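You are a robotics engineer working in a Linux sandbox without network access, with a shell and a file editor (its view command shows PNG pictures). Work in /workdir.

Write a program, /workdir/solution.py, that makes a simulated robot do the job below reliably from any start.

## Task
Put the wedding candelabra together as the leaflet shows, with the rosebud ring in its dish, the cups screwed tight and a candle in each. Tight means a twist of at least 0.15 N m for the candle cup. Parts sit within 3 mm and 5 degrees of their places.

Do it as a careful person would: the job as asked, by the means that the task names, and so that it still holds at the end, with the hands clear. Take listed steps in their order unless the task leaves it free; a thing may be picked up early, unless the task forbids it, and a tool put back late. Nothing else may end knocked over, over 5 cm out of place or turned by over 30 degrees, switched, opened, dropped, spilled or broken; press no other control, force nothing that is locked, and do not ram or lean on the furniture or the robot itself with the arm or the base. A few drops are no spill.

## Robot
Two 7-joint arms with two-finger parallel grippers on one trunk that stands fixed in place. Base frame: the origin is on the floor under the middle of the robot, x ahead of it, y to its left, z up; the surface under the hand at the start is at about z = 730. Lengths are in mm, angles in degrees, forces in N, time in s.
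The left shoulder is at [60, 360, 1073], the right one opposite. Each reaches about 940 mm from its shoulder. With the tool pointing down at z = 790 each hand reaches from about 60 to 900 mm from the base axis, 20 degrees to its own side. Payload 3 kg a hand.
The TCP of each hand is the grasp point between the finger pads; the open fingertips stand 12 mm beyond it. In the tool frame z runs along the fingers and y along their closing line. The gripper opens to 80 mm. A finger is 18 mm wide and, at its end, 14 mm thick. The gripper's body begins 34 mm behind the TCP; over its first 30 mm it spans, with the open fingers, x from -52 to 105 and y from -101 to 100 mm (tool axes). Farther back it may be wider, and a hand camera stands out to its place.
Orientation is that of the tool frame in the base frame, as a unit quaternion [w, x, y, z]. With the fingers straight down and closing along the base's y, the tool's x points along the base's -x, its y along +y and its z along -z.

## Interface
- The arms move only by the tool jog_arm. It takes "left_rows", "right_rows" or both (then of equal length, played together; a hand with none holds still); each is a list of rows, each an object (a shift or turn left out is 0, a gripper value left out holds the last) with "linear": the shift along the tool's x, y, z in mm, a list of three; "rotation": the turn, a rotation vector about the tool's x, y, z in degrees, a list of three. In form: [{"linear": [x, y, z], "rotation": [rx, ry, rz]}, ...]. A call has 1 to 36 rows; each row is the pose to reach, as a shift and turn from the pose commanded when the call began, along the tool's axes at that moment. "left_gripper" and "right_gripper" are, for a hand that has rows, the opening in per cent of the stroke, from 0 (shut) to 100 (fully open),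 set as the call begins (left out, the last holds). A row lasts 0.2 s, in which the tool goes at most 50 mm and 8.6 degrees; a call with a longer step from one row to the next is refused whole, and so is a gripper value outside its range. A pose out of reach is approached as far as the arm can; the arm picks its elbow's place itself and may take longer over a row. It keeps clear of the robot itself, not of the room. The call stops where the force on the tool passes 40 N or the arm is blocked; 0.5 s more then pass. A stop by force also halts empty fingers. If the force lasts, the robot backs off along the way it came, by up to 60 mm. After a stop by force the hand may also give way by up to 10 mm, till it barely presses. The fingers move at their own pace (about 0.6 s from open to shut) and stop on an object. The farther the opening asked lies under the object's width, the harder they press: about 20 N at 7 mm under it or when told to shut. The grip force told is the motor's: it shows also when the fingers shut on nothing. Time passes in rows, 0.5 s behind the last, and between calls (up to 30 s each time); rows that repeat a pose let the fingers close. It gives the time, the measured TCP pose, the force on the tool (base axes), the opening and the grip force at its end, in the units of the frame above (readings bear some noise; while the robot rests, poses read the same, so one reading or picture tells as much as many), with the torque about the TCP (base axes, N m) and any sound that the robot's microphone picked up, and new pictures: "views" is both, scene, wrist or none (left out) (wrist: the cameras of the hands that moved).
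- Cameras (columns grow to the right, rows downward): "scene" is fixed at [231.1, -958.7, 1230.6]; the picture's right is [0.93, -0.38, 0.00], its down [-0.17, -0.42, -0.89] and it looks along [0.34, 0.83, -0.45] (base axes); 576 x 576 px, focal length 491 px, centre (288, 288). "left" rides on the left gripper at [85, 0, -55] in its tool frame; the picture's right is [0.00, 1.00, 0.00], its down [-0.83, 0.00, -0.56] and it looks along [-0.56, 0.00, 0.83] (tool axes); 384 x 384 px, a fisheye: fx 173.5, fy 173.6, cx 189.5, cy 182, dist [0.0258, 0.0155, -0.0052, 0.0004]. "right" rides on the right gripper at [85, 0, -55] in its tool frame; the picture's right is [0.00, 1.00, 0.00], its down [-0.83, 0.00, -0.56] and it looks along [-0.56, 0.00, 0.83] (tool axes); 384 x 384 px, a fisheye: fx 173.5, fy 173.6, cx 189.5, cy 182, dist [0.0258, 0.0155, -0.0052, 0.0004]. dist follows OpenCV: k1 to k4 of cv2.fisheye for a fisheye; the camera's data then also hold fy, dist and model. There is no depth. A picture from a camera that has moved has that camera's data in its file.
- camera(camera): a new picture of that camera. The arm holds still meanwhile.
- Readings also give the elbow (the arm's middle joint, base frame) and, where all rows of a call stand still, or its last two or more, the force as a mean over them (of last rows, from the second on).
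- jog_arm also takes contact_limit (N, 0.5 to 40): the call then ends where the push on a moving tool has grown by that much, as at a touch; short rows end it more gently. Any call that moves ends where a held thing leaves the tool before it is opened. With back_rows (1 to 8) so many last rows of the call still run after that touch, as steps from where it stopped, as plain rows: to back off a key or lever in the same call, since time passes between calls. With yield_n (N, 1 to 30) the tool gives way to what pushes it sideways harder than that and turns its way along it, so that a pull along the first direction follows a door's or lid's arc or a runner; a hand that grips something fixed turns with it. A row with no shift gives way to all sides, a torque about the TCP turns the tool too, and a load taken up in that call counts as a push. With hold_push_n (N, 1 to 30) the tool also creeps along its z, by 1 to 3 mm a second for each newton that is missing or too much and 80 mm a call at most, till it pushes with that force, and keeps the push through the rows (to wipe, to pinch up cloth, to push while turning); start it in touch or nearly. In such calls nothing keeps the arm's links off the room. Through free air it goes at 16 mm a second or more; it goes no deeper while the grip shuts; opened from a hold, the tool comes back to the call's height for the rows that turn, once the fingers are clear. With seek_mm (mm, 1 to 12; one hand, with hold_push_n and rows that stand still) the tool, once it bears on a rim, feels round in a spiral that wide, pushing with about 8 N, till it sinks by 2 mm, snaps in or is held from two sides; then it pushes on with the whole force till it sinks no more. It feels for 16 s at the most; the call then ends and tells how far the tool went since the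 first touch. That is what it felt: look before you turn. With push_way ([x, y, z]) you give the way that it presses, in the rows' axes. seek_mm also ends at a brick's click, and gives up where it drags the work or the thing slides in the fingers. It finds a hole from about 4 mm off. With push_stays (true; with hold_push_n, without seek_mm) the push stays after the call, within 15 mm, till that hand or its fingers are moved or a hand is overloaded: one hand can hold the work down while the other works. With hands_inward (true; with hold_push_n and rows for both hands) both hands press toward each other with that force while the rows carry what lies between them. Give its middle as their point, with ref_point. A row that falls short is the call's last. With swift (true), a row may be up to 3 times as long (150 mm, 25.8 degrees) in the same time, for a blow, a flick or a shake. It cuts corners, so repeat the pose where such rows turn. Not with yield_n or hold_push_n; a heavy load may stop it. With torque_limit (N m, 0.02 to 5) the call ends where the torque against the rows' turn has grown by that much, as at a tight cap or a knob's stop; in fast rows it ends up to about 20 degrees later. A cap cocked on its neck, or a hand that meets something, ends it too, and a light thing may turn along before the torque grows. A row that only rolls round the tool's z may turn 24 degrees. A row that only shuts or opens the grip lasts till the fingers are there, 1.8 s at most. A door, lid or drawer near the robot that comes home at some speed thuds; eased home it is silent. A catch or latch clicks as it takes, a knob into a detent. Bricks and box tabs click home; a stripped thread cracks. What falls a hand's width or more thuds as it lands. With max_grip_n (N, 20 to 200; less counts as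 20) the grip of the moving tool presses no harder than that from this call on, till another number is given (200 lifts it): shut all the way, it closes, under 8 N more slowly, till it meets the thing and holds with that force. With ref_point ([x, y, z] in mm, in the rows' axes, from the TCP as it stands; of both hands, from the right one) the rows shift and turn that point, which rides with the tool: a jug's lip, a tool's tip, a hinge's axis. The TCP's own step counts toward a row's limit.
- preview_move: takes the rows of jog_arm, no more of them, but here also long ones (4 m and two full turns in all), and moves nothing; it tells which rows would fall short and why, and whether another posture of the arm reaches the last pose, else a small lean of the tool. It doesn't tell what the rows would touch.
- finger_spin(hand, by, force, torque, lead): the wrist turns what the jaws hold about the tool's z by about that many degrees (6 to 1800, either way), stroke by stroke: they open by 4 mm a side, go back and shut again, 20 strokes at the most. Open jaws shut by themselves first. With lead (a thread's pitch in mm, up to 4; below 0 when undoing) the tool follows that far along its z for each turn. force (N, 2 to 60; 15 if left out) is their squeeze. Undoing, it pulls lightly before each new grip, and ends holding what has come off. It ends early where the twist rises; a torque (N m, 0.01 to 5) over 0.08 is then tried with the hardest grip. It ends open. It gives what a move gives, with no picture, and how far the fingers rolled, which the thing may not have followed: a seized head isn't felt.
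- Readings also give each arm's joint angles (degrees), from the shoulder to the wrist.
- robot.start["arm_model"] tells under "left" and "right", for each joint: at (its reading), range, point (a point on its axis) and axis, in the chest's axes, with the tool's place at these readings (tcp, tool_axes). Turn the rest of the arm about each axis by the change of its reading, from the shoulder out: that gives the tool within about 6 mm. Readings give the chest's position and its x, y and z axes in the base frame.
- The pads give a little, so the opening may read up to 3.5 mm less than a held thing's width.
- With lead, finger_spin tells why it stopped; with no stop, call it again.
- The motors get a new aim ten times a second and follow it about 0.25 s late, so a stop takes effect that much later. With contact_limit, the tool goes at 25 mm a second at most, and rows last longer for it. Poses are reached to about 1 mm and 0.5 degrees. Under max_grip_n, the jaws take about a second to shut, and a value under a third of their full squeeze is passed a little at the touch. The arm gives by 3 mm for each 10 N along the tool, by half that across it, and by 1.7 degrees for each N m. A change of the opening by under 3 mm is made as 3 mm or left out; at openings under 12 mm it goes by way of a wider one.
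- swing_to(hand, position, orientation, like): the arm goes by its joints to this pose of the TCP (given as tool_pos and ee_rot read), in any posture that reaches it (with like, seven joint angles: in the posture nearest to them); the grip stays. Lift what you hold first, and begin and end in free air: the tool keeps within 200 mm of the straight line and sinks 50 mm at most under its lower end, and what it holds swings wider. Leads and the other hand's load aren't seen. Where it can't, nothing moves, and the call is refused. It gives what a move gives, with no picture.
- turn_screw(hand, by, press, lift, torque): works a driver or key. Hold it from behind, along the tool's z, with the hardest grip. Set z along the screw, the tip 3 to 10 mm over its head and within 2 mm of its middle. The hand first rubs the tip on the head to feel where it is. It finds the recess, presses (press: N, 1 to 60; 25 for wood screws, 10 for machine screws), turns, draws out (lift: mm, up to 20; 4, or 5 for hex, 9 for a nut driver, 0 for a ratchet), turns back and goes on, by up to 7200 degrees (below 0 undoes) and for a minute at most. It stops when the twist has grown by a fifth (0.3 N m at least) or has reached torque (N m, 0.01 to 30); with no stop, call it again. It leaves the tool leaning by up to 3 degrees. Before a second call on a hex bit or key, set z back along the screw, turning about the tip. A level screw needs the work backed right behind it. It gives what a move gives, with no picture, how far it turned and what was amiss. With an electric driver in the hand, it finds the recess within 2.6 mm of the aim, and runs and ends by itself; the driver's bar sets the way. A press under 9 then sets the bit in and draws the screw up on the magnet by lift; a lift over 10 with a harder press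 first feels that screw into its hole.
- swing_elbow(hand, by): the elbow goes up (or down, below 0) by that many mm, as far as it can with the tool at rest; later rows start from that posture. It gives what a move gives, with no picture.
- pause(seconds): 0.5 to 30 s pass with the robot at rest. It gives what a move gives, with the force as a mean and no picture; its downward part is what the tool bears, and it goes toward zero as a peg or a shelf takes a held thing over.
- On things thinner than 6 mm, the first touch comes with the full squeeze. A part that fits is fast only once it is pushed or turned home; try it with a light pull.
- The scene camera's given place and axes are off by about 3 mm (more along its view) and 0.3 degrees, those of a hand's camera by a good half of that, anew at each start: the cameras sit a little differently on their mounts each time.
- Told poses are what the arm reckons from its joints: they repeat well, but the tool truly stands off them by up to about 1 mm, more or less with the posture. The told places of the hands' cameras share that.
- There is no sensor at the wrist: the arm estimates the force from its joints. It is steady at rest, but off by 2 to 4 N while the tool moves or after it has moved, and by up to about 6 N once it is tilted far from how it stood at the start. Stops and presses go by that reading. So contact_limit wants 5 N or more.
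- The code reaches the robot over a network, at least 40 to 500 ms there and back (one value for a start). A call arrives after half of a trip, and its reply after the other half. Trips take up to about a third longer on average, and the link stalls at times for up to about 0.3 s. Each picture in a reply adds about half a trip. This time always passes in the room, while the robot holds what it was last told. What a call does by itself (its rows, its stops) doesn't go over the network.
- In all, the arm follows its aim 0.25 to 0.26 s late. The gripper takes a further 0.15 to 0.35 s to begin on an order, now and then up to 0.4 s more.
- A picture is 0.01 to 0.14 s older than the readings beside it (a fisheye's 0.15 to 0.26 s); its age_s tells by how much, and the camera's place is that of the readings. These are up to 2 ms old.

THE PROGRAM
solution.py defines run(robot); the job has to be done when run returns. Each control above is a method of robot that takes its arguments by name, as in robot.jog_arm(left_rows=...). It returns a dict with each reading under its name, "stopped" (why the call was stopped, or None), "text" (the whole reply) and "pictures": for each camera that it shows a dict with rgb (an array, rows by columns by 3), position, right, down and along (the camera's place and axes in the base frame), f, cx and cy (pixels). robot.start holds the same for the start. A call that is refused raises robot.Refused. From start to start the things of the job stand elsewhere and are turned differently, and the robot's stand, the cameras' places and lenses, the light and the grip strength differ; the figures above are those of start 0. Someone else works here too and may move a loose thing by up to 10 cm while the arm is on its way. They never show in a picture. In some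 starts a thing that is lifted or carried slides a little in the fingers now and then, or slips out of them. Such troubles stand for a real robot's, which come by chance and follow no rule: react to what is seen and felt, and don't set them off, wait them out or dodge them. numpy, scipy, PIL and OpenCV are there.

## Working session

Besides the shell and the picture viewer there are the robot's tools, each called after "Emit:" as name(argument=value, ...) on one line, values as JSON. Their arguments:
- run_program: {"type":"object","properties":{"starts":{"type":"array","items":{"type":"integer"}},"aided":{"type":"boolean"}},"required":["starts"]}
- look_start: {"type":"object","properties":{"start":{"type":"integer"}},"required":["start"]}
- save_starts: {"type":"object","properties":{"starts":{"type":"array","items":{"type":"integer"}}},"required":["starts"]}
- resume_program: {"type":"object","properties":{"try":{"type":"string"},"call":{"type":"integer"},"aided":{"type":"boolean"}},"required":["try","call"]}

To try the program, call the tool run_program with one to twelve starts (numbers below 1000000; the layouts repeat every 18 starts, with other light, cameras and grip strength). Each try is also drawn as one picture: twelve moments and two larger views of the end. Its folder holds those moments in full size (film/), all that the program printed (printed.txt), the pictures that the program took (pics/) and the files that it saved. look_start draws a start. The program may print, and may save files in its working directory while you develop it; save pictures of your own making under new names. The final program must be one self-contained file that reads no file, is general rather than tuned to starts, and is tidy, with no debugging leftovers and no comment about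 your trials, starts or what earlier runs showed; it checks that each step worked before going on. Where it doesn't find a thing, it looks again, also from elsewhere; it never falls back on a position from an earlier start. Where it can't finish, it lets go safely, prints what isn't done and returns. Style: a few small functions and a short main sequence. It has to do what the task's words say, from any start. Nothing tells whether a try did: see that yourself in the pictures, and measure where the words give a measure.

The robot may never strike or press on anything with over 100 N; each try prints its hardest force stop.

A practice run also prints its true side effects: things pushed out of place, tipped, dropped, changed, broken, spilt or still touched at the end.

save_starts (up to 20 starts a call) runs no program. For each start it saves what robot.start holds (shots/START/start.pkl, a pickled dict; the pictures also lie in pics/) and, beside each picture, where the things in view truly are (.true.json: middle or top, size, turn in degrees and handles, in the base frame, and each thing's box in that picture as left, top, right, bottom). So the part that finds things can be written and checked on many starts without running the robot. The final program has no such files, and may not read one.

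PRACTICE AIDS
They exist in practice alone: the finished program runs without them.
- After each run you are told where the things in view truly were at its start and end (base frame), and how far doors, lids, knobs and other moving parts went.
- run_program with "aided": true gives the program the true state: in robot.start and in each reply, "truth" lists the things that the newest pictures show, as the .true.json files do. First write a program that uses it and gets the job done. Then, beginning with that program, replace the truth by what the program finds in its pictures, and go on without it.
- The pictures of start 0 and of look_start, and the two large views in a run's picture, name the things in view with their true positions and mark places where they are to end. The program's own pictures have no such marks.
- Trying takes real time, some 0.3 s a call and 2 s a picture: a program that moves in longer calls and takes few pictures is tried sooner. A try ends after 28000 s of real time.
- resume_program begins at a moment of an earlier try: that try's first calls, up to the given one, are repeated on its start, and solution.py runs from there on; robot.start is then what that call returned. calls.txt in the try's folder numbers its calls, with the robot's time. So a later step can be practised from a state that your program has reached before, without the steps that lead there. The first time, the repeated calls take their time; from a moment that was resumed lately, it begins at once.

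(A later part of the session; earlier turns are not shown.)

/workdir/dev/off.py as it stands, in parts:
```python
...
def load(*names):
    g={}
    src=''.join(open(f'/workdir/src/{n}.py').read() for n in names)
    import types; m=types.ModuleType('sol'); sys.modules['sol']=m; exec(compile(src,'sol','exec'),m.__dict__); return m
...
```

```bash
cd /workdir; cut -c1-230 runs/019_start12/log.txt
```

```text
[33 55] survey [array([ 0.7,  0.5, -0.7]), array([ 0.6, -0.1,  2.1])] lacks [] []
[33 55] TAKE foot right [660.3 -25.3 747.8] cost 0 pick [59.9  0. ] place [410.  90. 834. 105.   0.]
[38 68]   seen [ 0.2 -0.2  0.3] ERR foot [-0.5 -1.4  0.7] tilt 0 yaw 88.0
[39 70]     jog_arm right ['contact_limit'] [661.1, -25.7, 834.5] F [0.6, 0.7, 1.0] w 33.7 []
[41 73]   took 8.8 [ 18.  39.  13.  94. -11.  49. -25.]
[45 79]     jog_arm right ['contact_limit'] [410.5, 90.2, 840.9] F [1.5, -0.9, -14.1] w 8.8 ['stopped in row 6 (right hand): the force on the tool changed by as much as was asked; the commanded pose now l']
[47 82] TAKE dish left [488.6 218.2 737.8] cost 14 pick [44.5 42. ] place [ 410.4   90.3  781.  -120.    42. ]
[53 93]   seen [-0.4 -0.1  0.2] ERR dish [-1.8  0.1  0. ] tilt 0 yaw -89.0
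[54 96]     jog_arm left ['contact_limit'] [488.3, 218.0, 748.6] F [1.5, -2.2, 2.9] w 54.1 []
[56 103]   took 71.1 [ -8.  31.  15. 126.  29.  56.  28.]
[59 110]   base 0.99 [-0.9  1.7 -0. ] yaw 45.0 ERR foot [-0.5  0.   0.5] tilt 0 yaw 105.0 ERR foot [-0.5  0.   0.5] tilt 0 yaw 105.0
[61 112]   held 0.67 [-0.4 -0.5 -0.5] rot 0.1 ERR dish [ 0.5  1.5 -0.4] tilt 0 yaw 107.0 -> dish [-0.3  1.2 -0.3] tilt 0 yaw 107.0 [ 14.  14.  37. 137. -54.  65. -31.]
[64 118]     jog_arm left ['contact_limit'] [410.6, 92.5, 780.8] F [2.3, 0.8, 3.7] w 71.1 ['stopped in row 20 (left hand): the force on the tool changed by as much as was asked; the commanded pose now l']
[64 118]   LOWERED dish True [0.3 0.3 0.5]
[68 124]   base 0.99 [-0.9 -0.3  0.1] yaw 45.0 ERR foot [-1.3 -0.3  0.6] tilt 0 yaw 105.0 ERR dish [-1.3  0.7  0.1] tilt 0 yaw 107.0
[68 124] TAKE ring left [629.4 273.9 741.4] cost 33 pick [-91.5  42. ] place [408.7  91.7 797.6 -45.   42. ]
[74 135]   seen [-0.4  0.5  0. ] ERR ring [-1.   0.4 -0.5] tilt 0 yaw -30.0
[75 137]     jog_arm left ['contact_limit'] [628.7, 275.0, 762.5] F [2.5, 0.3, 3.3] w 0.0 []
[77 144]   took 14.6 [ -6.  43.  28. 106. -63.  72. -30.]
[79 147]   base 0.99 [-0.6  0.6  0. ] yaw 45.0 ERR foot [-1.9  0.4  0.6] tilt 0 yaw 105.0 ERR dish [-1.9  1.4  0.1] tilt 0 yaw 107.0
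[81 149]   held 0.40 [0. 0. 0.] rot 0.0 ERR ring [-0.5  0.7 -1.2] tilt 1 yaw 15.0 -> ring [-0.5  0.7 -1.2] tilt 1 yaw 15.0 [ -0.  28.  42. 116. -18.  87.   9.]
[85 156]     jog_arm left ['contact_limit'] [408.8, 92.4, 807.9] F [4.0, -2.8, 2.0] w 14.6 []
[86 158]   LOWERED ring True [ 1.3  0.7 10.4]
[90 164]   base 1.00 [ 1.1 -0.9  0.1] yaw 45.0 ERR foot [-0.7 -0.6  0.7] tilt 0 yaw 105.0 ERR ring [-0.7 -1.6 -0.3] tilt 0 yaw 15.0
[90 164] TAKE sleeve right [563.6  91.6 757.1] cost 2 pick [74.3 -0. ] place [409.3  91.4 817.2 105.    0. ]
[96 176]   seen [ 1.  -0.4 -0.4] ERR sleeve [-0.5 -0.7 -0.3] tilt 0 yaw -54.0
[97 178]     jog_arm right ['contact_limit'] [564.6, 91.1, 781.7] F [-0.4, -2.2, 1.3] w 43.9 []
[99 181]   took 26.2 [ 22.  44.  23.  96. -23.  45. -18.]
[101 183]   base 1.00 [0.2 0.  0. ] yaw 45.0 ERR foot [-0.5 -0.6  0.7] tilt 0 yaw 105.0 ERR ring [-0.5 -1.6 -0.3] tilt 0 yaw 15.0
[104 186]   held 0.76 [ 0.9 -0.2  0.1] rot 0.5 ERR sleeve [ 0.3 -1.   0.3] tilt 0 yaw -22.0 -> sleeve [ 0.8 -1.9  0.2] tilt 0 yaw -22.0 [ 16.  20.  37. 122. -18.  44. -40.]
[107 191]     jog_arm right ['contact_limit'] [409.7, 92.0, 866.9] F [1.4, -1.3, -0.1] w 25.8 ['stopped in row 11 (right hand): the force on the tool changed by as much as was asked; the commanded pose now ']
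[108 203]     jog_arm right ['seek_mm'] [411.0, 91.2, 816.1] F [-0.4, -1.3, -2.2] w 25.5 ['the right tool went since the first touch: [0.9, -0.1, -0.4]', 'stopped in row 4 (right hand): it sank and bears again, or is held from two
[109 204]     jog_arm right ['contact_limit'] [411.1, 91.0, 816.1] F [0.3, -1.2, -2.5] w 25.5 ['stopped in row 1 (right hand): the force on the tool changed by as much as was asked; the commanded pose now l']
[109 204]   LOWERED sleeve True [ 1.9 -0.9 -1. ]
[113 208]   base 1.00 [-0.2 -0.1  0. ] yaw 45.0 ERR foot [-0.6 -0.7  0.7] tilt 0 yaw 105.0 ERR sleeve [-1.6 -0.7  0.2] tilt 0 yaw -28.0
[116 218]   base 1.00 [ 0.5 -0.2  0. ] yaw 45.0 ERR foot [-0.1 -1.   0.8] tilt 0 yaw 105.0 ERR sleeve [-1.1 -1.   0.3] tilt 0 yaw -28.0
[120 225]     jog_arm right ['contact_limit'] [409.3, 90.6, 834.4] F [0.0, -0.7, 1.8] w 33.7 []
[124 230]     jog_arm right ['contact_limit'] [409.1, 90.4, 834.3] F [1.2, -1.6, 0.4] w 23.8 []
[128 234]     jog_arm right ['contact_limit'] [409.8, 90.9, 834.1] F [1.2, -0.9, 0.5] w 23.8 []
[131 238] TAKE bar right [ 722.8 -390.9  745. ] cost 0 pick [5.2 0. ] place [409.9  91.  836.3 106.7   0. ]
[138 251]   seen [ 0.3 -1.1 -0.9] ERR bar [ 0.1 -0.1 -0.9] tilt 0 yaw 5.0
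[139 254]     jog_arm right ['contact_limit'] [723.2, -392.7, 746.5] F [1.5, 0.9, 0.9] w 43.5 []
[141 257]   took 24.8 [-9. 44.  7. 99. -8. 38. -3.]
[144 262]   base 0.73 [-1.6 -0.4  0. ] yaw 106.8 ERR foot [-1.7 -1.4  0.8] tilt 0 yaw 106.0 ERR sleeve [-1.7 -1.4  0.3] tilt 0 yaw -27.0
[147 265]   held 0.76 [ 0.8 -0.3 -0.5] rot 0.4 ERR bar [0.2 0.2 0. ] tilt 0 yaw 107.0 -> bar [ 0.7 -0.5  0.5] tilt 0 yaw 107.0 [ 14.  25.  38. 122. -24.  40. -38.]
[150 269]     jog_arm right ['contact_limit'] [409.2, 91.7, 836.1] F [3.8, 0.4, -0.1] w 24.8 ['stopped in row 9 (right hand): the force on the tool changed by as much as was asked; the commanded pose now l']
[150 269]   LOWERED bar True [ 1.4  0.4 -0.3]
[154 274]   base 0.88 [1.3 0.6 0.1] yaw 106.9 ERR foot [-0.4 -0.8  0.9] tilt 0 yaw 106.0 ERR bar [ 0.6 -0.8  0.4] tilt 0 yaw 107.0
[154 274] TAKE pan right [529.4 -19.3 735.9] cost 0 pick [106.2   0. ] place [409.6  91.2 855.7 106.9   0. ]
[160 288]   seen [-0.4  1.5 -0.4] ERR pan [-1.   1.1 -0.5] tilt 0 yaw -180.0
[161 290]     jog_arm right ['contact_limit'] [529.2, -17.4, 743.5] F [1.3, -0.4, 1.6] w 63.9 []
[163 293]   took 47.9 [ 13.  36.  22. 118. -26.  30. -54.]
[166 297]   base 0.87 [-0.4 -0.2  0. ] yaw 106.8 ERR foot [-0.8 -0.9  0.9] tilt 0 yaw 106.0 ERR bar [ 0.2 -0.9  0.4] tilt 0 yaw 107.0
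[169 299]   held 0.67 [ 3.2 -0.4 -0.9] rot 2.6 ERR pan [-0.4  1.1 -1. ] tilt 0 yaw 180.0 -> pan [ 0.9 -1.8 -0.1] tilt 0 yaw 180.0 [ 20.  24.  32. 122. -20.  39. -41.]
[172 303]     jog_arm right ['contact_limit'] [406.9, 95.3, 862.4] F [1.0, -1.0, 1.1] w 47.9 ['stopped in row 4 (right hand): the force on the tool changed by as much as was asked; the commanded pose now l']
[173 305]     jog_arm right ['seek_mm'] [408.6, 94.4, 854.6] F [-0.6, -1.6, 3.8] w 47.9 ['the right tool went since the first touch: [0.8, -0.9, -6.9]', 'stopped in row 4 (right hand): it sank and bears again, or is held from two 
[174 306]     jog_arm right ['contact_limit'] [408.6, 94.4, 854.6] F [-1.0, -2.0, 2.4] w 47.9 ['stopped in row 2 (right hand): the force on the tool changed by as much as was asked; the commanded pose now l']
[174 306]   LOWERED pan True [ 1.  -0.4  0.1]
[178 310]   base 0.88 [-0.1  0.5  0.1] yaw 106.9 ERR foot [-0.9 -0.5  0.9] tilt 0 yaw 106.0 ERR pan [ 0.1 -0.5  0.4] tilt 0 yaw -179.0
[178 310] TAKE pan left [639.4 138.3 735.8] cost 0 pick [-56.5   0. ] place [431.7  16.9 855.8 -88.1  -0. ]
[184 322]   seen [1.  0.5 0.5] ERR pan [-0.6 -0.3  0.3] tilt 0 yaw -21.0
[185 324]     jog_arm left ['contact_limit'] [640.2, 138.6, 744.7] F [3.2, -1.5, 1.7] w 64.3 []
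[187 328]   took 49.0 [ -2.  42.  23. 109. -27.  35. -18.]
[189 330]   base 0.85 [ 0.8 -1.   0.1] yaw 106.5 ERR foot [-0.1 -1.5  1. ] tilt 0 yaw 106.0 ERR pan [ 0.9 -1.5  0.5] tilt 0 yaw -179.0
[192 332]   held 0.65 [1.5 0.1 0. ] rot 1.2 ERR pan [-0.3 -0.6  0.3] tilt 1 yaw -53.0 -> pan [-0.2  0.9  0.3] tilt 1 yaw -53.0 [ -4.  17.  45. 135. -21.  34. -30.]
[195 336]     jog_arm left ['contact_limit'] [431.7, 14.6, 859.8] F [2.5, 0.8, 1.0] w 49.0 ['stopped in row 5 (left hand): the force on the tool changed by as much as was asked; the commanded pose now li']
[196 339]     jog_arm left ['seek_mm'] [431.8, 15.2, 852.9] F [2.4, 0.5, 3.4] w 49.0 ['the left tool went since the first touch: [0.2, 1.0, -6.4]', 'stopped in row 4 (left hand): it sank and bears again, or is held from two sides;
[197 339]     jog_arm left ['contact_limit'] [431.9, 15.0, 851.9] F [1.6, 1.6, 8.5] w 49.0 []
[197 339]   LOWERED pan True [ 0.   1.  -3.7]
[201 344]   base 0.92 [-0.7  0.6  0.3] yaw 106.2 ERR foot [-0.8 -0.9  1.3] tilt 0 yaw 106.0 ERR pan [-0.1  0.2  0.8] tilt 0 yaw -53.0
[201 344] TAKE pan right [ 474.7 -276.6  735.9] cost 2 pick [80. -0.] place [387.5 166.  856.  106.2  -0. ]
[207 354]   seen [0.9 0.2 0.4] ERR pan [-0.3  0.6  0.3] tilt 0 yaw 46.0
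[208 357]     jog_arm right ['contact_limit'] [476.1, -276.7, 745.0] F [0.6, -0.5, 1.2] w 63.9 []
[210 360]   took 49.0 [  6.  18.   4. 150.  -6.  12. -64.]
[213 364]   base 0.86 [-0.  -0.4 -0.1] yaw 106.4 ERR foot [-0.8 -1.3  1.2] tilt 0 yaw 106.0 ERR pan [ 0.2 -0.1  0.7] tilt 0 yaw -53.0
[216 366]   held 0.79 [ 1.9  0.1 -0.1] rot 2.2 ERR pan [-0.3  0.1  0.1] tilt 0 yaw 74.0 -> pan [ 0.2 -1.7  0.2] tilt 0 yaw 74.0 [ 35.  29.  24. 112. -17.  43. -37.]
[219 370]     jog_arm right ['contact_limit'] [387.0, 168.0, 853.3] F [0.2, -0.9, 4.5] w 49.0 []
[219 370]   LOWERED pan True [ 0.5  0.2 -3. ]
[223 374]   base 0.91 [-0.3  0.1  0.7] yaw 106.3 ERR foot [-1.1 -1.2  1.9] tilt 0 yaw 106.0 ERR pan [ 0.  -1.3  1.4] tilt 0 yaw 73.0
[223 374] TAKE cup left [ 567.  -172.8  744.3] cost 21 pick [-123.8  -15. ] place [410.6  91.3 872.9  16.3  75. ]
[229 388]   seen [-0.4  0.3 -0. ] ERR cup [-0.3  0.5  0.3] tilt 90 yaw -107.0
[230 391]     jog_arm left ['contact_limit'] [570.2, -167.4, 747.0] F [3.5, -1.3, 3.2] w 43.9 []
[232 394]   took 28.2 [ 19.  60.  32.  80. -18.  45. -75.]
[234 398]   base 0.96 [-0.3  1.3  0.9] yaw 106.3 ERR foot [-1.4  0.1  2.8] tilt 0 yaw 106.0 ERR pan [-0.2  0.   2.3] tilt 0 yaw 73.0
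[237 403]   held 0.52 [ 1.8 -0.1  0.9] rot 0.5 ERR cup [ 0.5  0.1 -0.5] tilt 0 yaw 17.0 -> cup [-0.7 -0.3  1. ] tilt 0 yaw 17.0 [ 14.  36.   6. 108.  34. 103.  23.]
[240 406]     jog_arm left ['contact_limit'] [412.0, 92.5, 870.5] F [1.0, -0.4, 2.8] w 28.2 ['stopped in row 3 (left hand): the force on the tool changed by as much as was asked; the commanded pose now li']
[241 411]     jog_arm left ['seek_mm'] [412.0, 92.5, 870.5] F [1.5, -1.8, 2.2] w 28.2 ['the left tool went since the first touch: [0.0, 0.0, 0.0]', 'stopped in row 4 (left hand): it sank and bears again, or is held from two sides;
[242 412]     jog_arm left ['contact_limit'] [412.1, 92.5, 870.5] F [1.3, -1.1, 3.2] w 28.2 ['stopped in row 1 (left hand): the force on the tool changed by as much as was asked; the commanded pose now li']
[242 412]   LOWERED cup True [-0.1 -0.7 -1. ]
[246 418]   base 0.99 [-0.1 -0.3  0.3] yaw 106.3 ERR foot [-1.5 -0.1  3. ] tilt 0 yaw 106.0 ERR cup [-1.5 -0.1  2. ] tilt 0 yaw 17.0
[248 422]   base 0.92 [ 0.1 -0.5 -0.3] yaw 106.4 ERR foot [-1.4 -0.6  2.7] tilt 0 yaw 106.0 ERR cup [-1.4 -0.6  1.7] tilt 0 yaw 17.0
[251 427]     jog_arm left ['contact_limit'] [408.8, 91.7, 875.7] F [2.4, -1.9, 2.7] w 44.2 []
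[252 457]     finger_spin left [] [410.0, 92.2, 874.9] F [2.0, -4.1, -0.4] w 43.9 ['fingers rolled: 400.0', 'strokes: 4']
[253 459]     jog_arm left ['contact_limit'] [409.4, 91.3, 874.8] F [2.5, -2.1, 0.5] w 43.9 []
[254 490]     finger_spin left [] [410.3, 92.2, 874.1] F [2.4, -1.6, 0.4] w 44.5 ['fingers rolled: 400.0', 'strokes: 4']
[255 492]     jog_arm left ['contact_limit'] [408.5, 91.7, 873.4] F [2.9, -0.6, 1.2] w 44.5 []
[256 521]     finger_spin left [] [409.2, 92.0, 872.8] F [2.1, -0.3, 0.4] w 44.9 ['fingers rolled: 285.0', 'strokes: 4', 'stopped: the twist at the wrist rose to the torque asked for']
[258 523] TAKE cup right [ 722.2 -240.9  744.6] cost 28 pick [  7.4 -15. ] place [431.7  15.5 873.7 -43.6  75. ]
[264 536]   seen [-0.  -0.7 -0.3] ERR cup [-0.9 -0.6  0.3] tilt 90 yaw 7.0
[265 538]     jog_arm right ['contact_limit'] [714.4, -242.3, 744.9] F [1.3, -1.6, 1.3] w 44.2 []
[267 541]   took 28.6 [  7.  42.   2. 110.  -6.  14.   8.]
[268 543]     jog_arm right [] [624.4, -140.2, 841.9] F [0.6, -1.2, 1.2] w 0.0 ['stopped in row 5 (right hand): the held thing left the tool; the commanded pose is now the measured one']
[268 543] MISHAP the right hand didn't get there: stopped in row 5 (right hand): the held thing left the tool; the commanded pose is now the measured one
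[301 594] survey [array([ 0.9,  0.3, -0.8]), array([ 0.7, -0. ,  1.6])] lacks [] []
[301 594] TAKE cup right [ 683.2 -158.5  744.3] cost 46 pick [96.2 15. ] place [432.2  15.7 873.7 151.4 -75. ]
[307 602]   seen [ 0.2 -0.5 -0. ] ERR cup [-0.6 -1.  -0.7] tilt 69 yaw 50.0
[308 605]     jog_arm right ['contact_limit'] [682.5, -152.0, 746.4] F [0.5, -0.9, 0.2] w 43.9 []
[310 608]   took 28.6 [ 25.  44.  -4.  98. -18.  43. -64.]
[313 612]   base 0.94 [ 0.3 -0.3 -0.2] yaw 106.3 ERR foot [-1.2 -1.   2.5] tilt 0 yaw 106.0 ERR cup [-1.2 -1.   2. ] tilt 0 yaw -8.0
[318 618]   held 0.37 [0. 0. 0.] rot 0.0 ERR cup [-0.2  0.2 -0.8] tilt 20 yaw 128.0 -> cup [-0.2  0.2 -0.8] tilt 20 yaw 128.0 [   4.   42.   25.  104.   41.   89. -142.]
[321 622]     jog_arm right ['contact_limit'] [434.1, 14.8, 874.7] F [0.4, -2.8, 3.3] w 28.2 ['stopped in row 3 (right hand): the force on the tool changed by as much as was asked; the commanded pose now l']
[322 629]     jog_arm right ['seek_mm'] [427.1, 21.4, 868.7] F [-1.0, -4.3, 2.6] w 28.2 ['the right tool went since the first touch: [-6.9, 6.3, -5.9]', 'stopped in row 4 (right hand): it sank and bears again, or is held from two 
[323 630]     jog_arm right ['contact_limit'] [427.1, 21.4, 868.7] F [-0.9, -4.5, 2.6] w 28.2 []
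[323 630]   LOWERED cup False [-5.7  6.3 -5.1]
[324 631] MISHAP the cup didn't go onto its seat
[329 642]     jog_arm right ['contact_limit'] [478.9, -170.6, 746.3] F [1.4, -1.5, 0.4] w 28.2 ['stopped in row 6 (right hand): the force on the tool changed by as much as was asked; the commanded pose now l']
[331 644] TAKE cup left [ 472.1 -173.1  744.3] cost 21 pick [-158.8  -15. ] place [ 430.4   14.4  873.5 -103.7   75. ]
[337 658]   seen [ 1.7 -3.4  0.4] ERR cup [-1.2 -0.6 -0.3] tilt 71 yaw -3.0
[338 660]     jog_arm left ['contact_limit'] [480.6, -174.7, 745.9] F [0.8, -1.1, 2.3] w 43.9 []
[340 663]   took 28.6 [  17.   59.   40.   87.  -26.   53. -103.]
[343 667]   base 0.94 [-0.3  0.5 -0.4] yaw 106.1 ERR foot [-1.5 -0.5  2.1] tilt 0 yaw 106.0 ERR cup [-1.5 -0.5  1.6] tilt 0 yaw -8.0
[346 671]   held 0.45 [-1.2 -0.5 -1. ] rot 0.2 ERR cup [-0.1  0.  -1.3] tilt 18 yaw 69.0 -> cup [-0.9 -1.1 -2.2] tilt 18 yaw 69.0 [ 36.  47.  30.  96. -56. 117. -19.]
[349 674]     jog_arm left ['contact_limit'] [430.8, 16.8, 874.9] F [1.9, -0.6, 4.1] w 28.2 ['stopped in row 3 (left hand): the force on the tool changed by as much as was asked; the commanded pose now li']
[350 692]     jog_arm left ['seek_mm'] [427.0, 5.1, 870.9] F [4.7, -8.1, 7.3] w 27.5 ['the left tool went since the first touch: [-3.8, -11.5, -4.0]']
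[351 692]     jog_arm left ['contact_limit'] [427.0, 5.1, 870.9] F [3.5, -7.2, 12.8] w 27.5 []
[351 692]   LOWERED cup True [ -3.7 -11.5  -3.2]
[355 698]   base 0.91 [10.1 -8.7  0. ] yaw 95.2 ERR foot [-1.4 -0.2  2.1] tilt 0 yaw 95.0 ERR cup [-1.3  0.1  1.1] tilt 0 yaw 56.0
[358 707]   base 0.88 [ 0.1 -0.9 -0.1] yaw 95.0 ERR foot [-1.3 -1.1  2. ] tilt 0 yaw 95.0 ERR cup [-1.4 -0.8  1. ] tilt 0 yaw 56.0
[361 711]     jog_arm left ['contact_limit'] [425.7, 3.9, 875.2] F [1.3, -0.3, 2.6] w 43.9 []
[362 741]     finger_spin left [] [426.6, 5.4, 873.2] F [1.6, -3.1, 1.6] w 44.5 ['fingers rolled: 400.0', 'strokes: 4']
[363 743]     jog_arm left ['contact_limit'] [425.6, 3.5, 873.9] F [2.2, -0.8, 0.4] w 44.5 []
[364 773]     finger_spin left [] [425.3, 4.6, 872.2] F [1.0, -1.2, 1.8] w 44.2 ['fingers rolled: 400.0', 'strokes: 4']
[365 775]     jog_arm left ['contact_limit'] [425.2, 4.2, 873.0] F [2.6, -3.3, 0.7] w 44.2 []
[366 802]     finger_spin left [] [425.2, 4.1, 871.3] F [3.7, -2.7, 0.7] w 44.9 ['fingers rolled: 303.0', 'strokes: 4', 'stopped: the twist at the wrist rose to the torque asked for']
[368 805] TAKE cup left [ 693.8 -100.1  744.6] cost 45 pick [-3.2 -0. ] place [ 411.9  159.6  873.  -145.   -90. ]
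[374 818]   seen [0.3 0.8 0.6] ERR cup [ 0.1 -0.2  0.2] tilt 90 yaw 86.0
[375 820]     jog_arm left ['contact_limit'] [701.3, -99.9, 745.5] F [2.6, -1.6, 2.8] w 44.9 []
[377 823]   took 28.2 [-126.  -78.  137.   46.   46.   68.   19.]
[380 830]   base 0.98 [-0.3 -0.2 -0.4] yaw 94.3 ERR foot [-0.5  0.7  1.6] tilt 0 yaw 94.0 ERR cup [-0.7 -0.1  1.1] tilt 0 yaw 39.0
[385 837]   held 0.51 [ 0.4 -0.3 -1.6] rot 1.1 ERR cup [-0.4 -1.1  1. ] tilt 0 yaw -50.0 -> cup [0.7 0.1 0.7] tilt 0 yaw -50.0 [-135.  -48.  138.  112.   59.  130. -175.]
[388 840]     jog_arm left ['contact_limit'] [410.9, 158.7, 872.6] F [2.5, -2.7, 2.6] w 27.9 ['stopped in row 3 (left hand): the force on the tool changed by as much as was asked; the commanded pose now li']
[389 850]     jog_arm left ['seek_mm'] [410.0, 170.3, 872.1] F [11.8, -6.3, 9.9] w 27.9 ['the left tool went since the first touch: [-1.0, 11.6, -0.4]']
[390 851]     jog_arm left ['contact_limit'] [409.9, 170.2, 872.0] F [4.5, -4.0, -0.3] w 27.9 ['stopped in row 1 (left hand): the force on the tool changed by as much as was asked; the commanded pose now li']
[390 851]   LOWERED cup True [-1.3 12.1 -0.7]
[394 857]   base 0.95 [ 0.1 12.7  0. ] yaw 96.0 ERR foot [-1.5  1.4  1.6] tilt 0 yaw 96.0 ERR cup [-0.7  1.   0.6] tilt 0 yaw -53.0
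[396 868] swing left True [-150.8   67.9  123.7  148.3  -50.4   87.     3.2] [-39.1 -34.   -1.3 153.1  -0.8  60.9 -39.7]
[398 871]   base 0.90 [ 0.  -1.6 -0.2] yaw 95.9 ERR foot [-1.4 -0.2  1.4] tilt 0 yaw 96.0 ERR cup [-0.4 -0.6  0.4] tilt 0 yaw -53.0
[401 878]     jog_arm left ['contact_limit'] [410.6, 169.7, 874.2] F [3.9, -2.1, 2.7] w 43.9 []
[402 908]     finger_spin left [] [410.3, 171.5, 873.6] F [2.4, -2.3, 0.9] w 43.9 ['fingers rolled: 400.0', 'strokes: 4']
[403 910]     jog_arm left ['contact_limit'] [410.8, 170.8, 873.5] F [3.9, -0.1, 1.0] w 43.9 []
[404 941]     finger_spin left [] [410.1, 171.6, 872.6] F [1.5, -1.6, 0.7] w 44.9 ['fingers rolled: 400.0', 'strokes: 4']
[405 942]     jog_arm left ['contact_limit'] [410.0, 171.1, 872.1] F [2.0, -1.4, -0.3] w 44.9 []
[406 972]     finger_spin left [] [410.3, 172.2, 871.6] F [2.6, -3.0, 1.2] w 44.9 ['fingers rolled: 285.0', 'strokes: 4', 'stopped: the twist at the wrist rose to the torque asked for']
[408 975] TAKE candle right [ 800.8 -259.6  791.4] cost 0 pick [59.6  0. ] place [418.6  92.8 945.9 110.9  -0. ]
[415 988]   seen [ 0.2 -0.8 -0.4] ERR candle [ 0.  -0.4 -0. ] tilt 0 yaw -91.0
[416 991]     jog_arm right ['contact_limit'] [800.7, -259.9, 824.3] F [-1.2, -1.4, 0.3] w 38.4 []
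[418 994]   took 19.4 [  2.  50.   8.  74.  -7.  56. -48.]
[420 998]   base 0.97 [-1.5  2.1 -0.1] yaw 96.4 ERR foot [-1.9  0.9  1.3] tilt 0 yaw 96.0 ERR cup [-1.7  0.4  0.8] tilt 0 yaw -60.0
[423 1000]   held 0.50 [ 5.7 -0.6 -0.4] rot 6.3 ERR candle [0.2 0.7 0.9] tilt 1 yaw -45.0 -> candle [ 2.8 -4.2  1.2] tilt 1 yaw -45.0 [ 22.  13.  31. 118.  -8.  52. -54.]
[426 1004]     jog_arm right ['contact_limit'] [415.9, 96.8, 965.5] F [0.6, -0.3, 0.7] w 19.4 ['stopped in row 4 (right hand): the force on the tool changed by as much as was asked; the commanded pose now l']
[427 1021]     jog_arm right ['seek_mm'] [421.5, 99.6, 964.4] F [-3.3, 0.4, 9.7] w 19.4 ['the right tool went since the first touch: [5.0, 2.6, -1.0]']
[428 1022]     jog_arm right ['contact_limit'] [421.4, 99.4, 964.5] F [-1.6, -0.3, 2.2] w 19.4 ['stopped in row 2 (right hand): the force on the tool changed by as much as was asked; the commanded pose now l']
[429 1039]     jog_arm right ['seek_mm'] [420.1, 92.0, 958.8] F [1.6, -0.9, 2.0] w 19.4 ['the right tool went since the first touch: [-1.7, -7.1, -5.6]']
[430 1041]     jog_arm right ['contact_limit'] [420.2, 92.9, 942.6] F [0.7, -1.5, 1.4] w 19.4 ['stopped in row 4 (right hand): the force on the tool changed by as much as was asked; the commanded pose now l']
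[430 1041]   LOWERED candle True [ 4.3 -4.  -2.8]
[436 1047]   base 0.80 [ 2.  -1.3  0.4] yaw 96.9 ERR foot [ 0.1 -0.4  1.7] tilt 0 yaw 96.0 ERR candle [ 0.1 -0.4  1.2] tilt 0 yaw -53.0
[436 1047] TAKE candle right [ 801.3 -194.6  791.4] cost 0 pick [59.6  0. ] place [428.5  16.1 946.2  96.9  -0. ]
[444 1057]   seen [-0.  -1.1 -0.7] ERR candle [-0.7 -0.7 -0.4] tilt 0 yaw -91.0
[445 1059]     jog_arm right ['contact_limit'] [801.3, -195.5, 825.1] F [-1.8, -0.3, 1.4] w 38.4 []
[447 1062]   took 19.4 [  5.  53.  10.  70.  -9.  58. -43.]
[449 1066]   base 0.95 [-2.   1.1 -0.1] yaw 96.5 ERR foot [-1.9  0.7  1.6] tilt 0 yaw 96.0 ERR candle [-1.9  0.7  1.1] tilt 0 yaw -53.0
[453 1070]   held 0.20 [0. 0. 0.] rot 0.0 ERR candle [ 0.3 -0.7 -0.4] tilt 0 yaw -54.0 -> candle [ 0.3 -0.7 -0.4] tilt 0 yaw -54.0 [ 19.   3.  27. 130.  -2.  48. -50.]
[456 1075]     jog_arm right ['contact_limit'] [426.1, 16.9, 944.8] F [0.8, -2.6, 2.1] w 19.4 ['stopped in row 7 (right hand): the force on the tool changed by as much as was asked; the commanded pose now l']
[456 1075]   LOWERED candle True [ 0.2 -0.4 -1.7]
[462 1081]   base 0.68 [ 1.7 -1.8 -0.2] yaw 96.6 ERR foot [-0.3 -1.2  1.4] tilt 0 yaw 96.0 ERR candle [ 0.7 -1.7  0.9] tilt 0 yaw -54.0
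[462 1081] TAKE candle right [ 801.8 -129.6  791.4] cost 1 pick [44.6  0. ] place [409.8 170.3 945.9 111.6  -0. ]
[470 1090]   seen [ 0.5 -0.2 -0.8] ERR candle [ 0.2  0.2 -0.4] tilt 0 yaw -91.0
[471 1093]     jog_arm right ['contact_limit'] [802.2, -130.0, 824.1] F [-0.9, 0.0, 0.9] w 38.4 []
[473 1096]   took 19.0 [ 12.  58.   9.  60.  -9.  62. -24.]
[475 1099]   base 0.93 [-1.7  1.8 -0.1] yaw 96.5 ERR foot [-1.9  0.6  1.3] tilt 0 yaw 96.0 ERR candle [-1.1  0.1  0.8] tilt 0 yaw -54.0
[478 1102]   held 0.61 [ 0.5  0.  -0.5] rot 0.4 ERR candle [ 0.4 -0.1 -0.7] tilt 0 yaw -23.0 -> candle [ 0.6 -0.6 -0.3] tilt 0 yaw -23.0 [ 28.  24.  32. 105. -14.  56. -46.]
[481 1106]     jog_arm right ['contact_limit'] [409.0, 172.1, 944.0] F [1.2, -0.5, 1.6] w 19.0 ['stopped in row 7 (right hand): the force on the tool changed by as much as was asked; the commanded pose now l']
[481 1106]   LOWERED candle True [ 0.9 -0.3 -1. ]
[485 1110]   base 0.94 [ 0.6 -0.8 -0.1] yaw 96.4 ERR foot [-1.4 -0.2  1.1] tilt 0 yaw 96.0 ERR candle [-0.1 -0.6  0.6] tilt 0 yaw -24.0
[486 1115] END cpu 31
```

```bash
cd /workdir; cut -c1-200 runs/019_start2/log.txt | grep -v "jog_arm.*contact_limit" | grep -v "base 0.[89]\|base 1.0"; python3 - <<'E'
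import pickle
L=pickle.load(open('/workdir/runs/019_start12/log.pkl','rb'))
print(L['calls'][317][2]['truth'][:3])
E
```

```text
[33 61] survey [array([1.9, 0.6, 0.8]), array([-0. , -1.2,  1.8])] lacks [] []
[33 61] TAKE foot right [473.1  75.7 748.1] cost 0 pick [90.5  0. ] place [410.  90. 834.  90.   0.]
[38 74]   seen [ 0.5 -2.6  0.3] ERR foot [ 0.5 -2.   1. ] tilt 0 yaw 180.0
[41 79]   took 8.7 [ 27.  26.  20. 117. -14.  40. -35.]
[45 86] TAKE dish left [642.4 142.9 737.8] cost 27 pick [-109.7   42. ] place [409.9  89.2 781.  -45.   42. ]
[51 100]   seen [0.4 0.7 0.1] ERR dish [-0.3  0.6 -0.2] tilt 0 yaw 71.0
[54 110]   took 71.1 [ 17.  45.  14.  99. -60.  65. -39.]
[58 117]   held 0.69 [ 0.5 -0.7 -0.7] rot 0.1 ERR dish [-0.3  0.3 -0.2] tilt 0 yaw 135.0 -> dish [-0.7 -0.3  0.6] tilt 0 yaw 135.0 [ 19.  25.  21. 116. -11.  84.   2.]
[61 125]   LOWERED dish True [ 0.3 -0.6  0.6]
[65 132] TAKE ring left [401.4 -59.5 741.6] cost 33 pick [-104.2   42. ] place [409.1  91.2 797.6 -45.   42. ]
[70 140]   seen [-0.1 -0.7 -0. ] ERR ring [-0.7 -0.2 -0.5] tilt 0 yaw -166.0
[73 149]   took 14.8 [ 39.  44.  24. 101. -44.  80. -18.]
[77 154]   held 0.43 [-0.5  0.3  1.5] rot 0.1 ERR ring [-0.5  0.3 -1.7] tilt 1 yaw -107.0 -> ring [-0.8  0.9 -3.1] tilt 1 yaw -107.0 [ 19.  23.  21. 116. -10.  85.   1.]
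[82 164]   LOWERED ring True [-1.1 -0.3 10.3]
[86 169] TAKE sleeve left [758.8 -13.6 757. ] cost 15 pick [-31.3 -45. ] place [ 409.8   90.9  817.2 -150.   -45. ]
[91 176]   seen [-0.1 -1.2  0.5] ERR sleeve [ 0.7 -0.7  0.5] tilt 0 yaw -21.0
[94 182]   took 25.8 [ 24.  56.   3.  91. -11. -12.   5.]
[99 190]   held 0.65 [ 0.8 -0.3 -1. ] rot 0.5 ERR sleeve [-0.6 -0.3  0.3] tilt 0 yaw -140.0 -> sleeve [0.3 0.6 0.5] tilt 0 yaw -140.0 [ -55.   63.   81.  132.  -25.   66. -100.]
[102 197]   LOWERED sleeve True [ 0.5 -0.1  0.1]
[108 215] swing left True [-151.    66.5  123.9  148.1  -49.5   86.3    2.8] [-39.  -34.1  -1.3 152.9  -1.   61.3 -39.7]
[125 241] TAKE bar right [ 534.8 -459.5  745. ] cost 1 pick [-23.6   0. ] place [409.9  90.9 836.4 120.    0. ]
[131 253]   seen [ 0.1 -0.3 -0. ] ERR bar [-0.1  0.2 -0. ] tilt 0 yaw 126.0
[134 260]   took 25.1 [-12.  24.   0. 139.   0.  18.  12.]
[139 267]   held 0.65 [2.1 0.3 0.4] rot 0.6 ERR bar [ 0.3 -0.   0.3] tilt 0 yaw -90.0 -> bar [ 1.1 -2.  -0.1] tilt 0 yaw -90.0 [ 16.  25.  37. 122. -23.  40. -52.]
[143 275]     jog_arm right ['seek_mm'] [409.1, 92.5, 836.2] F [0.5, 0.2, -2.4] w 25.1 ['the right tool went since the first touch: [0.1, -0.2, -16.5]', 'stopped in row 4 (right hand): it sank and bea
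[144 276]   LOWERED bar True [-0.1 -0.5 -0.5]
[148 280] TAKE pan right [ 695.7 -531.1  736. ] cost 0 pick [42.5  0. ] place [410.7  91.1 855.9  89.7   0. ]
[154 294]   seen [ 0.3 -0.5  0.5] ERR pan [ 0.  -0.6  0.4] tilt 0 yaw -96.0
[157 300]   took 48.3 [-22.  44.   8. 100.  -9.  37. -52.]
[162 308]   held 0.66 [ 2.4 -0.4 -1.4] rot 1.9 ERR pan [-0.2 -0.5 -0.2] tilt 0 yaw -48.0 -> pan [ 0.2 -2.9  1.2] tilt 0 yaw -48.0 [ 21.  24.  32. 122. -19.  39. -25.]
[165 312]   LOWERED pan True [ 0.6 -1.   0.9]
[169 316] TAKE pan right [ 560.2 -215.4  736. ] cost 1 pick [16.7 -0. ] place [409.5  12.9 856.   74.7  -0. ]
[174 323]   seen [ 0.8 -0.6  0.5] ERR pan [ 0.  -0.   0.6] tilt 0 yaw -74.0
[177 329]   took 49.0 [  7.  28.   8. 131. -11.  22.   8.]
[182 336]   held 0.40 [ 2.9 -0.6 -0.9] rot 2.5 ERR pan [-0.3  0.2  1. ] tilt 0 yaw -16.0 -> pan [-0.4 -2.7  1.9] tilt 0 yaw -16.0 [ 18.  14.  28. 135. -12.  33. -19.]
[186 346]     jog_arm right ['seek_mm'] [409.3, 14.5, 853.7] F [-1.0, 1.5, 1.3] w 49.0 ['the right tool went since the first touch: [0.4, -3.2, -7.1]', 'stopped in row 4 (right hand): it sank and bear
[187 347]   LOWERED pan True [ 0.1 -2.7 -1.5]
[191 352] TAKE pan right [ 838.5 -419.   735.9] cost 4 pick [75.9  0. ] place [409.4 169.6 856.2 105.1   0. ]
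[197 361]   seen [-1.4 -0.6  0.5] ERR pan [ 0.1 -1.6  0.5] tilt 0 yaw 43.0
[200 367]   took 49.0 [-10.  67.  10.  55. -11.  58. -75.]
[208 379]   held 0.72 [ 2.2  0.2 -0.2] rot 1.9 ERR pan [ 0.3 -0.1  0.8] tilt 1 yaw 73.0 -> pan [ 0.7 -2.2  1. ] tilt 1 yaw 73.0 [ 28.  34.  31. 107. -24.  47. -34.]
[212 387]     jog_arm right ['seek_mm'] [409.9, 169.9, 852.4] F [-1.1, 0.0, 1.6] w 49.0 ['the right tool went since the first touch: [-0.3, -1.9, -7.7]', 'stopped in row 4 (right hand): it sank and be
[213 388]   LOWERED pan True [ 0.2 -1.1 -3.3]
[217 393] TAKE cup left [ 467.5 -180.7  744.2] cost 21 pick [-56.8 -15. ] place [412.3  91.  872.6  -0.1  75. ]
[223 408]   seen [-0.1 -0.9  0.4] ERR cup [-0.6 -0.6  0.6] tilt 90 yaw -57.0
[226 414]   took 28.1 [-89. -52. 141. 104.  64.  30. -44.]
[233 424]   held 0.63 [ 1.1 -0.   2.3] rot 2.1 ERR cup [ 0.2  0.2 -0.1] tilt 0 yaw 1.0 -> cup [-2.4  0.2  0.4] tilt 0 yaw 1.0 [-118.  -53.  134.   95.   44.  127.   -2.]
[237 435]     jog_arm left ['seek_mm'] [411.0, 91.8, 871.1] F [-0.4, 1.3, 3.9] w 28.1 ['the left tool went since the first touch: [-2.7, -0.9, -2.4]', 'stopped in row 4 (left hand): it sank and bears 
[238 436]   LOWERED cup True [-2.6 -0.8 -1.2]
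[249 487]     finger_spin left [] [409.4, 91.9, 874.6] F [0.4, 1.4, 0.8] w 44.1 ['fingers rolled: 400.0', 'strokes: 4']
[251 520]     finger_spin left [] [409.8, 93.0, 873.5] F [1.4, -0.3, 1.4] w 44.8 ['fingers rolled: 400.0', 'strokes: 4']
[253 552]     finger_spin left [] [409.1, 91.7, 873.7] F [0.1, 0.8, 1.5] w 44.8 ['fingers rolled: 293.0', 'strokes: 4', 'stopped: the twist at the wrist rose to the torque asked for']
[255 554] TAKE cup right [ 671.9 -417.9  744.2] cost 21 pick [124.3  15. ] place [410.1  12.3 873.6 149.7 -75. ]
[257 566] swing left True [-151.8   66.1  123.9  148.4  -49.5   85.7    2.6] [-39.  -34.   -1.3 152.9  -0.8  61.2 -39.6]
[262 574]   seen [ 0.6 -1.5  0.3] ERR cup [ 1.5 -1.4  0.4] tilt 90 yaw -56.0
[265 580]   took 28.5 [ -5.  36.  -1. 117. -33.  21. -99.]
[271 591]   held 0.56 [ 0.3  0.1 -1.2] rot 0.1 ERR cup [-0.2 -0.1 -0.2] tilt 1 yaw -29.0 -> cup [ 0.8 -0.8 -0.1] tilt 1 yaw -29.0 [  -9.   44.   40.  111.   34.   80. -138.]
[275 600]     jog_arm right ['seek_mm'] [407.6, 11.2, 870.8] F [-4.9, 0.7, 1.0] w 28.5 ['the right tool went since the first touch: [-2.5, -1.6, 0.0]', 'stopped in row 4 (right hand): it sank and bear
[276 601]   LOWERED cup True [-2.6 -1.6 -2.3]
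[287 654]     finger_spin right [] [406.6, 11.7, 873.9] F [-0.1, 0.8, 0.0] w 44.8 ['fingers rolled: 400.0', 'strokes: 4']
[289 687]     finger_spin right [] [407.2, 12.0, 872.5] F [-2.1, 0.4, -1.1] w 44.5 ['fingers rolled: 400.0', 'strokes: 4']
[291 717]     finger_spin right [] [407.1, 11.6, 872.3] F [-1.7, 1.0, -0.1] w 44.1 ['fingers rolled: 272.0', 'strokes: 4', 'stopped: the twist at the wrist rose to the torque asked for']
[293 720] TAKE cup left [611.2 -25.5 744.4] cost 22 pick [-75.  15.] place [ 415.6  168.   872.7 -122.7  -75. ]
[298 730] MISHAP the cup isn't where it was
[298 730] TAKE cup left [551.5 -28.3 744.3] cost 21 pick [-170.2  -15. ] place [416.4 167.  872.7  12.3  75. ]
[300 735] MISHAP the cup isn't where it was
[300 735] TAKE cup right [514.6 -19.2 744.3] cost 28 pick [21.7 45. ] place [417.3 167.2 872.7 192.3 -45. ]
[302 748] swing left True [-150.9   68.4  123.8  148.7  -50.6   87.4    3.5] [-39.2 -34.2  -1.1 153.   -0.9  61.1 -39.7]
[307 755]   seen [ 0.1 -0.8  0.1] ERR cup [-0.3 -1.1 -0.6] tilt 90 yaw -69.0
[310 761]   took 28.5 [25. 57. 12. 75.  0. 93. 14.]
[316 772]   held 0.71 [ 2.   0.9 -0.6] rot 0.3 ERR cup [ 0.5 -0.4 -0. ] tilt 1 yaw 134.0 -> cup [ 2.5 -1.  -1. ] tilt 1 yaw 134.0 [  27.   59.   35.   65.   -0.   97. -136.]
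[320 780]     jog_arm right ['seek_mm'] [418.8, 169.2, 871.3] F [-5.6, -3.6, 3.7] w 28.5 ['the right tool went since the first touch: [1.6, 1.6, -0.1]', 'stopped in row 4 (right hand): it sank and bea
[321 782]   LOWERED cup True [ 2.1  2.2 -2.5]
[332 834]     finger_spin right [] [417.2, 168.7, 873.1] F [-1.5, 0.6, -0.7] w 44.8 ['fingers rolled: 400.0', 'strokes: 4']
[334 867]     finger_spin right [] [416.1, 168.3, 871.8] F [-1.6, 1.0, -0.5] w 44.8 ['fingers rolled: 400.0', 'strokes: 4']
[336 898]     finger_spin right [] [416.7, 169.4, 871.1] F [-2.1, -0.1, 0.1] w 44.1 ['fingers rolled: 277.0', 'strokes: 4', 'stopped: the twist at the wrist rose to the torque asked for']
[338 900] TAKE candle right [ 682.4 -220.2  790.4] cost 0 pick [65.4 -0. ] place [408.3  88.6 945.8  83.5  -0. ]
[344 909]   seen [-0.5 -1.2 -0.3] ERR candle [-0.1 -1.3 -0.9] tilt 0 yaw -100.0
[347 914]   took 19.4 [ 13.  31.  -1. 108.   1.  41. -53.]
[352 921]   held 0.31 [0. 0. 0.] rot 0.0 ERR candle [ 0.1 -1.1 -1.1] tilt 0 yaw -81.0 -> candle [ 0.1 -1.1 -1.1] tilt 0 yaw -81.0 [ 37.  10.  16. 121.  -4.  50. -28.]
[355 926]   LOWERED candle True [ 0.5 -0.1 -1.5]
[361 932]   base 0.78 [-0.1 -0.6  0.1] yaw 83.2 ERR foot [ 0.3 -1.1  1.2] tilt 0 yaw 173.0 ERR candle [ 0.3 -1.1  0.7] tilt 0 yaw -82.0
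[361 932] TAKE candle right [ 671.5 -284.2  790.4] cost 0 pick [50.4 -0. ] place [398.1  12.5 945.7  83.2  -0. ]
[369 943]   seen [-0.6 -0.2 -0.2] ERR candle [-0.  -0.5 -0.7] tilt 0 yaw -100.0
[372 949]   took 19.4 [ 10.  28.  -3. 113.   2.  39. -45.]
[378 957]   held 0.12 [0. 0. 0.] rot 0.0 ERR candle [-0.   0.3 -0.3] tilt 0 yaw -66.0 -> candle [-0.   0.3 -0.3] tilt 0 yaw -66.0 [ 31.  -0.  16. 134.  -0.  47. -36.]
[381 962]   LOWERED candle True [-0.4  0.4 -1.4]
[387 969]   base 0.60 [-0.2 -0.6  0.1] yaw 83.2 ERR foot [ 0.5 -1.1  1.1] tilt 0 yaw 173.0 ERR candle [ 0.3 -1.5  0.6] tilt 0 yaw -66.0
[387 969] TAKE candle right [ 693.3 -156.1  790.4] cost 0 pick [65.4  0. ] place [416.7 167.4 945.6  98.2  -0. ]
[395 979]   seen [-0.7 -0.8 -0.6] ERR candle [-0.4 -0.9 -1.1] tilt 0 yaw -100.0
[398 984]   took 19.4 [ 13.  35.   5. 101.  -4.  44. -45.]
[403 990]   held 0.45 [ 3.5 -0.5 -1.3] rot 5.4 ERR candle [ 0.2 -0.9 -0.7] tilt 0 yaw -67.0 -> candle [ 1.2 -4.1  0.6] tilt 0 yaw -67.0 [ 35.  22.  23. 104. -10.  56. -36.]
[407 1009]     jog_arm right ['seek_mm'] [416.3, 163.1, 943.2] F [-1.1, 0.2, 1.0] w 19.4 ['the right tool went since the first touch: [0.0, -4.6, -20.6]', 'stopped in row 4 (right hand): it sank and b
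[408 1010]   LOWERED candle True [ 0.3 -4.9 -0.9]
[413 1021] END cpu 25
[{'name': 'candelabra foot', 'centre': [410.0, 92.0, 789.0], 'size': [127.0, 127.0, 119.0], 'yaw': 106.0, 'tilt': 0, 'foot_top_z': [730.0, 849.0]}, {'name': 'flower dish', 'centre': [409.0, 92.0, 770.0], 'size': [107.0, 107.0, 16.0], 'yaw': 108.0, 'tilt': 0, 'foot_top_z': [762.0, 778.0]}, {'name': 'rosebud ring', 'centre': [409.0, 93.0, 777.0], 'size': [90.0, 90.0, 25.0], 'yaw': 16.0, 'tilt': 0, 'foot_top_z': [765.0, 790.0]}]
```

View /workdir/runs/019_start12/film.png

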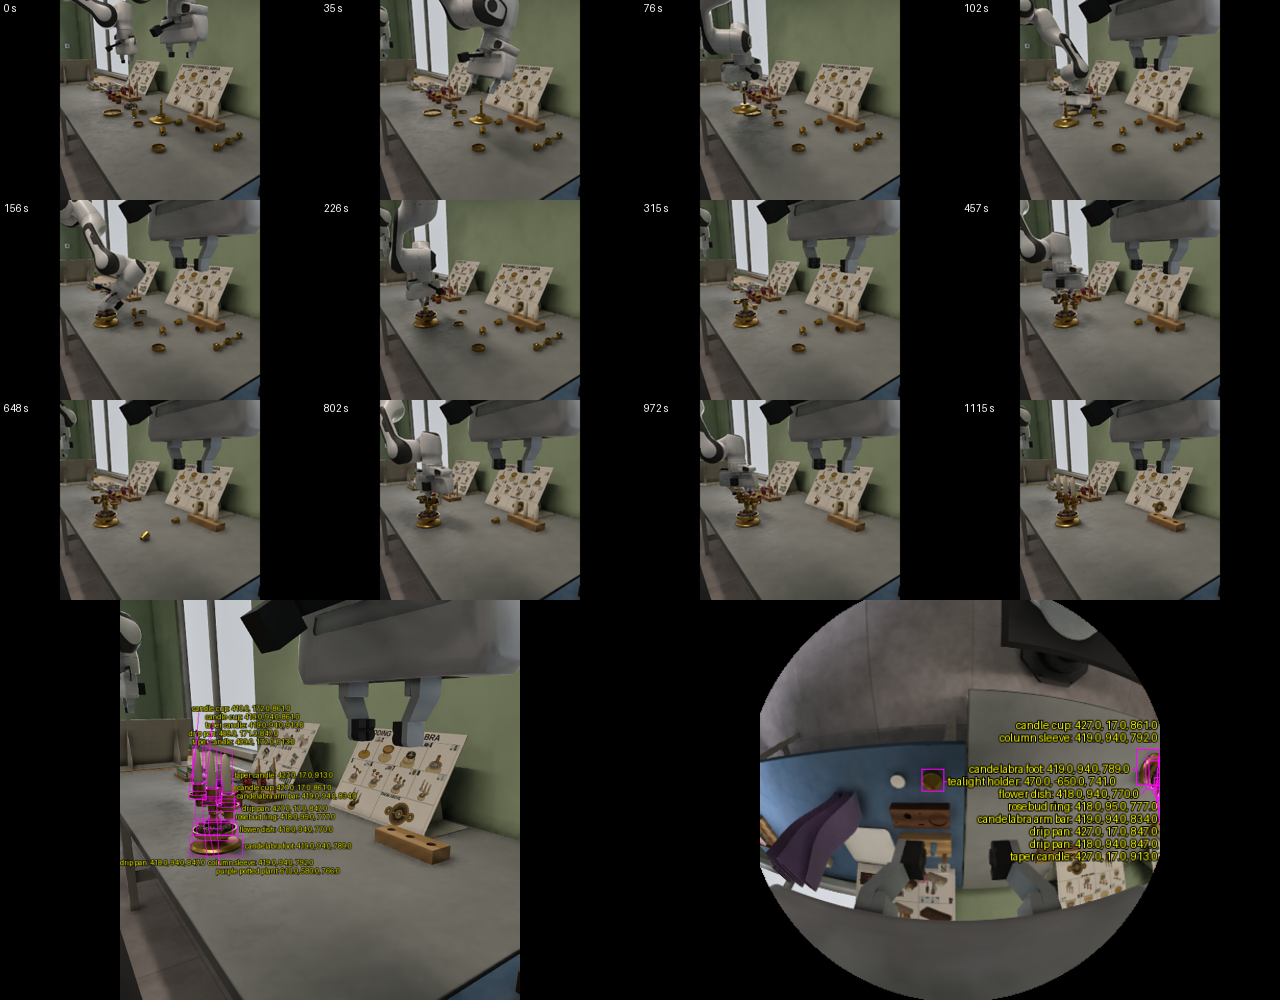

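```bash
cd /workdir; grep -l -i preview runs/*/calls.txt runs/*/printed.txt 2>/dev/null | head; grep -h -i -A3 "preview" runs/*/printed.txt | head -30; grep -h "would meet\|would" runs/*/printed.txt runs/*/log.txt 2>/dev/null | sed 's/[0-9.]\+/N/g' | sort | uniq -c | sort -rn | head; cat layouts.py | head -30
```

```text
import json,pickle,numpy as np,cv2
def things(s):
    d={}
    for c in ['scene','left','right']:
        for t in json.load(open(f'/workdir/shots/{s}/pics/000_{c}.true.json'))['things']:
            d[(t['name'],tuple(t['centre']))]=t
    return [d[k] for k in sorted(d)]
if __name__=='__main__':
    tiles=[]
    for s in range(18):
        im=np.full((330,480,3),255,np.uint8)
        P=lambda x,y:(int((520-y)*0.4),int((1080-x)*0.4))
        for x in range(300,1100,100): cv2.line(im,P(x,520),P(x,-680),(230,230,230))
        for y in range(-600,600,100): cv2.line(im,P(260,y),P(1080,y),(230,230,230) if y else (180,180,180))
        T=things(s)
        for t in T:
            x,y,_=t['centre'];a,b,c=t['size'];w=np.radians(t['yaw'])
            n=t['name']
            if n in('candelabra foot','flower dish','rosebud ring','column sleeve','drip pan','taper candle'):
                col={'candelabra foot':(0,0,255),'flower dish':(0,150,200),'rosebud ring':(0,150,0),'column sleeve':(255,0,0),'drip pan':(0,100,150),'taper candle':(0,0,0)}[n]
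                cv2.circle(im,P(x,y),int(a*.2),col,1)
            else:
                if n=='candle cup': a,b=36,29
                pts=[P(x+u*a/2*np.cos(w)-v*b/2*np.sin(w),y+u*a/2*np.sin(w)+v*b/2*np.cos(w)) for u,v in[(1,1),(1,-1),(-1,-1),(-1,1)]]
                cv2.polylines(im,[np.array(pts)],True,(200,0,200) if n=='candle cup' else (0,0,0))
                if n=='candle cup': cv2.line(im,P(x,y),P(x+40*np.cos(w),y+40*np.sin(w)),(200,0,200))
        cv2.putText(im,str(s),(5,20),0,0.7,(0,0,0),2);cv2.rectangle(im,(0,0),(479,329),(0,0,0))
        tiles.append(im)
        from collections import Counter
        print(s,[ (t['name'],t['centre'][:2],t['yaw']) for t in T if t['name'] in('leaflet','candle rack','candelabra foot')],{k:v for k,v in Counter(t['name'] for t in T).items() if k in('drip pan','candle cup')}, set(t['tilt'] for t in T if t['name'] not in ('candle cup',)))
```

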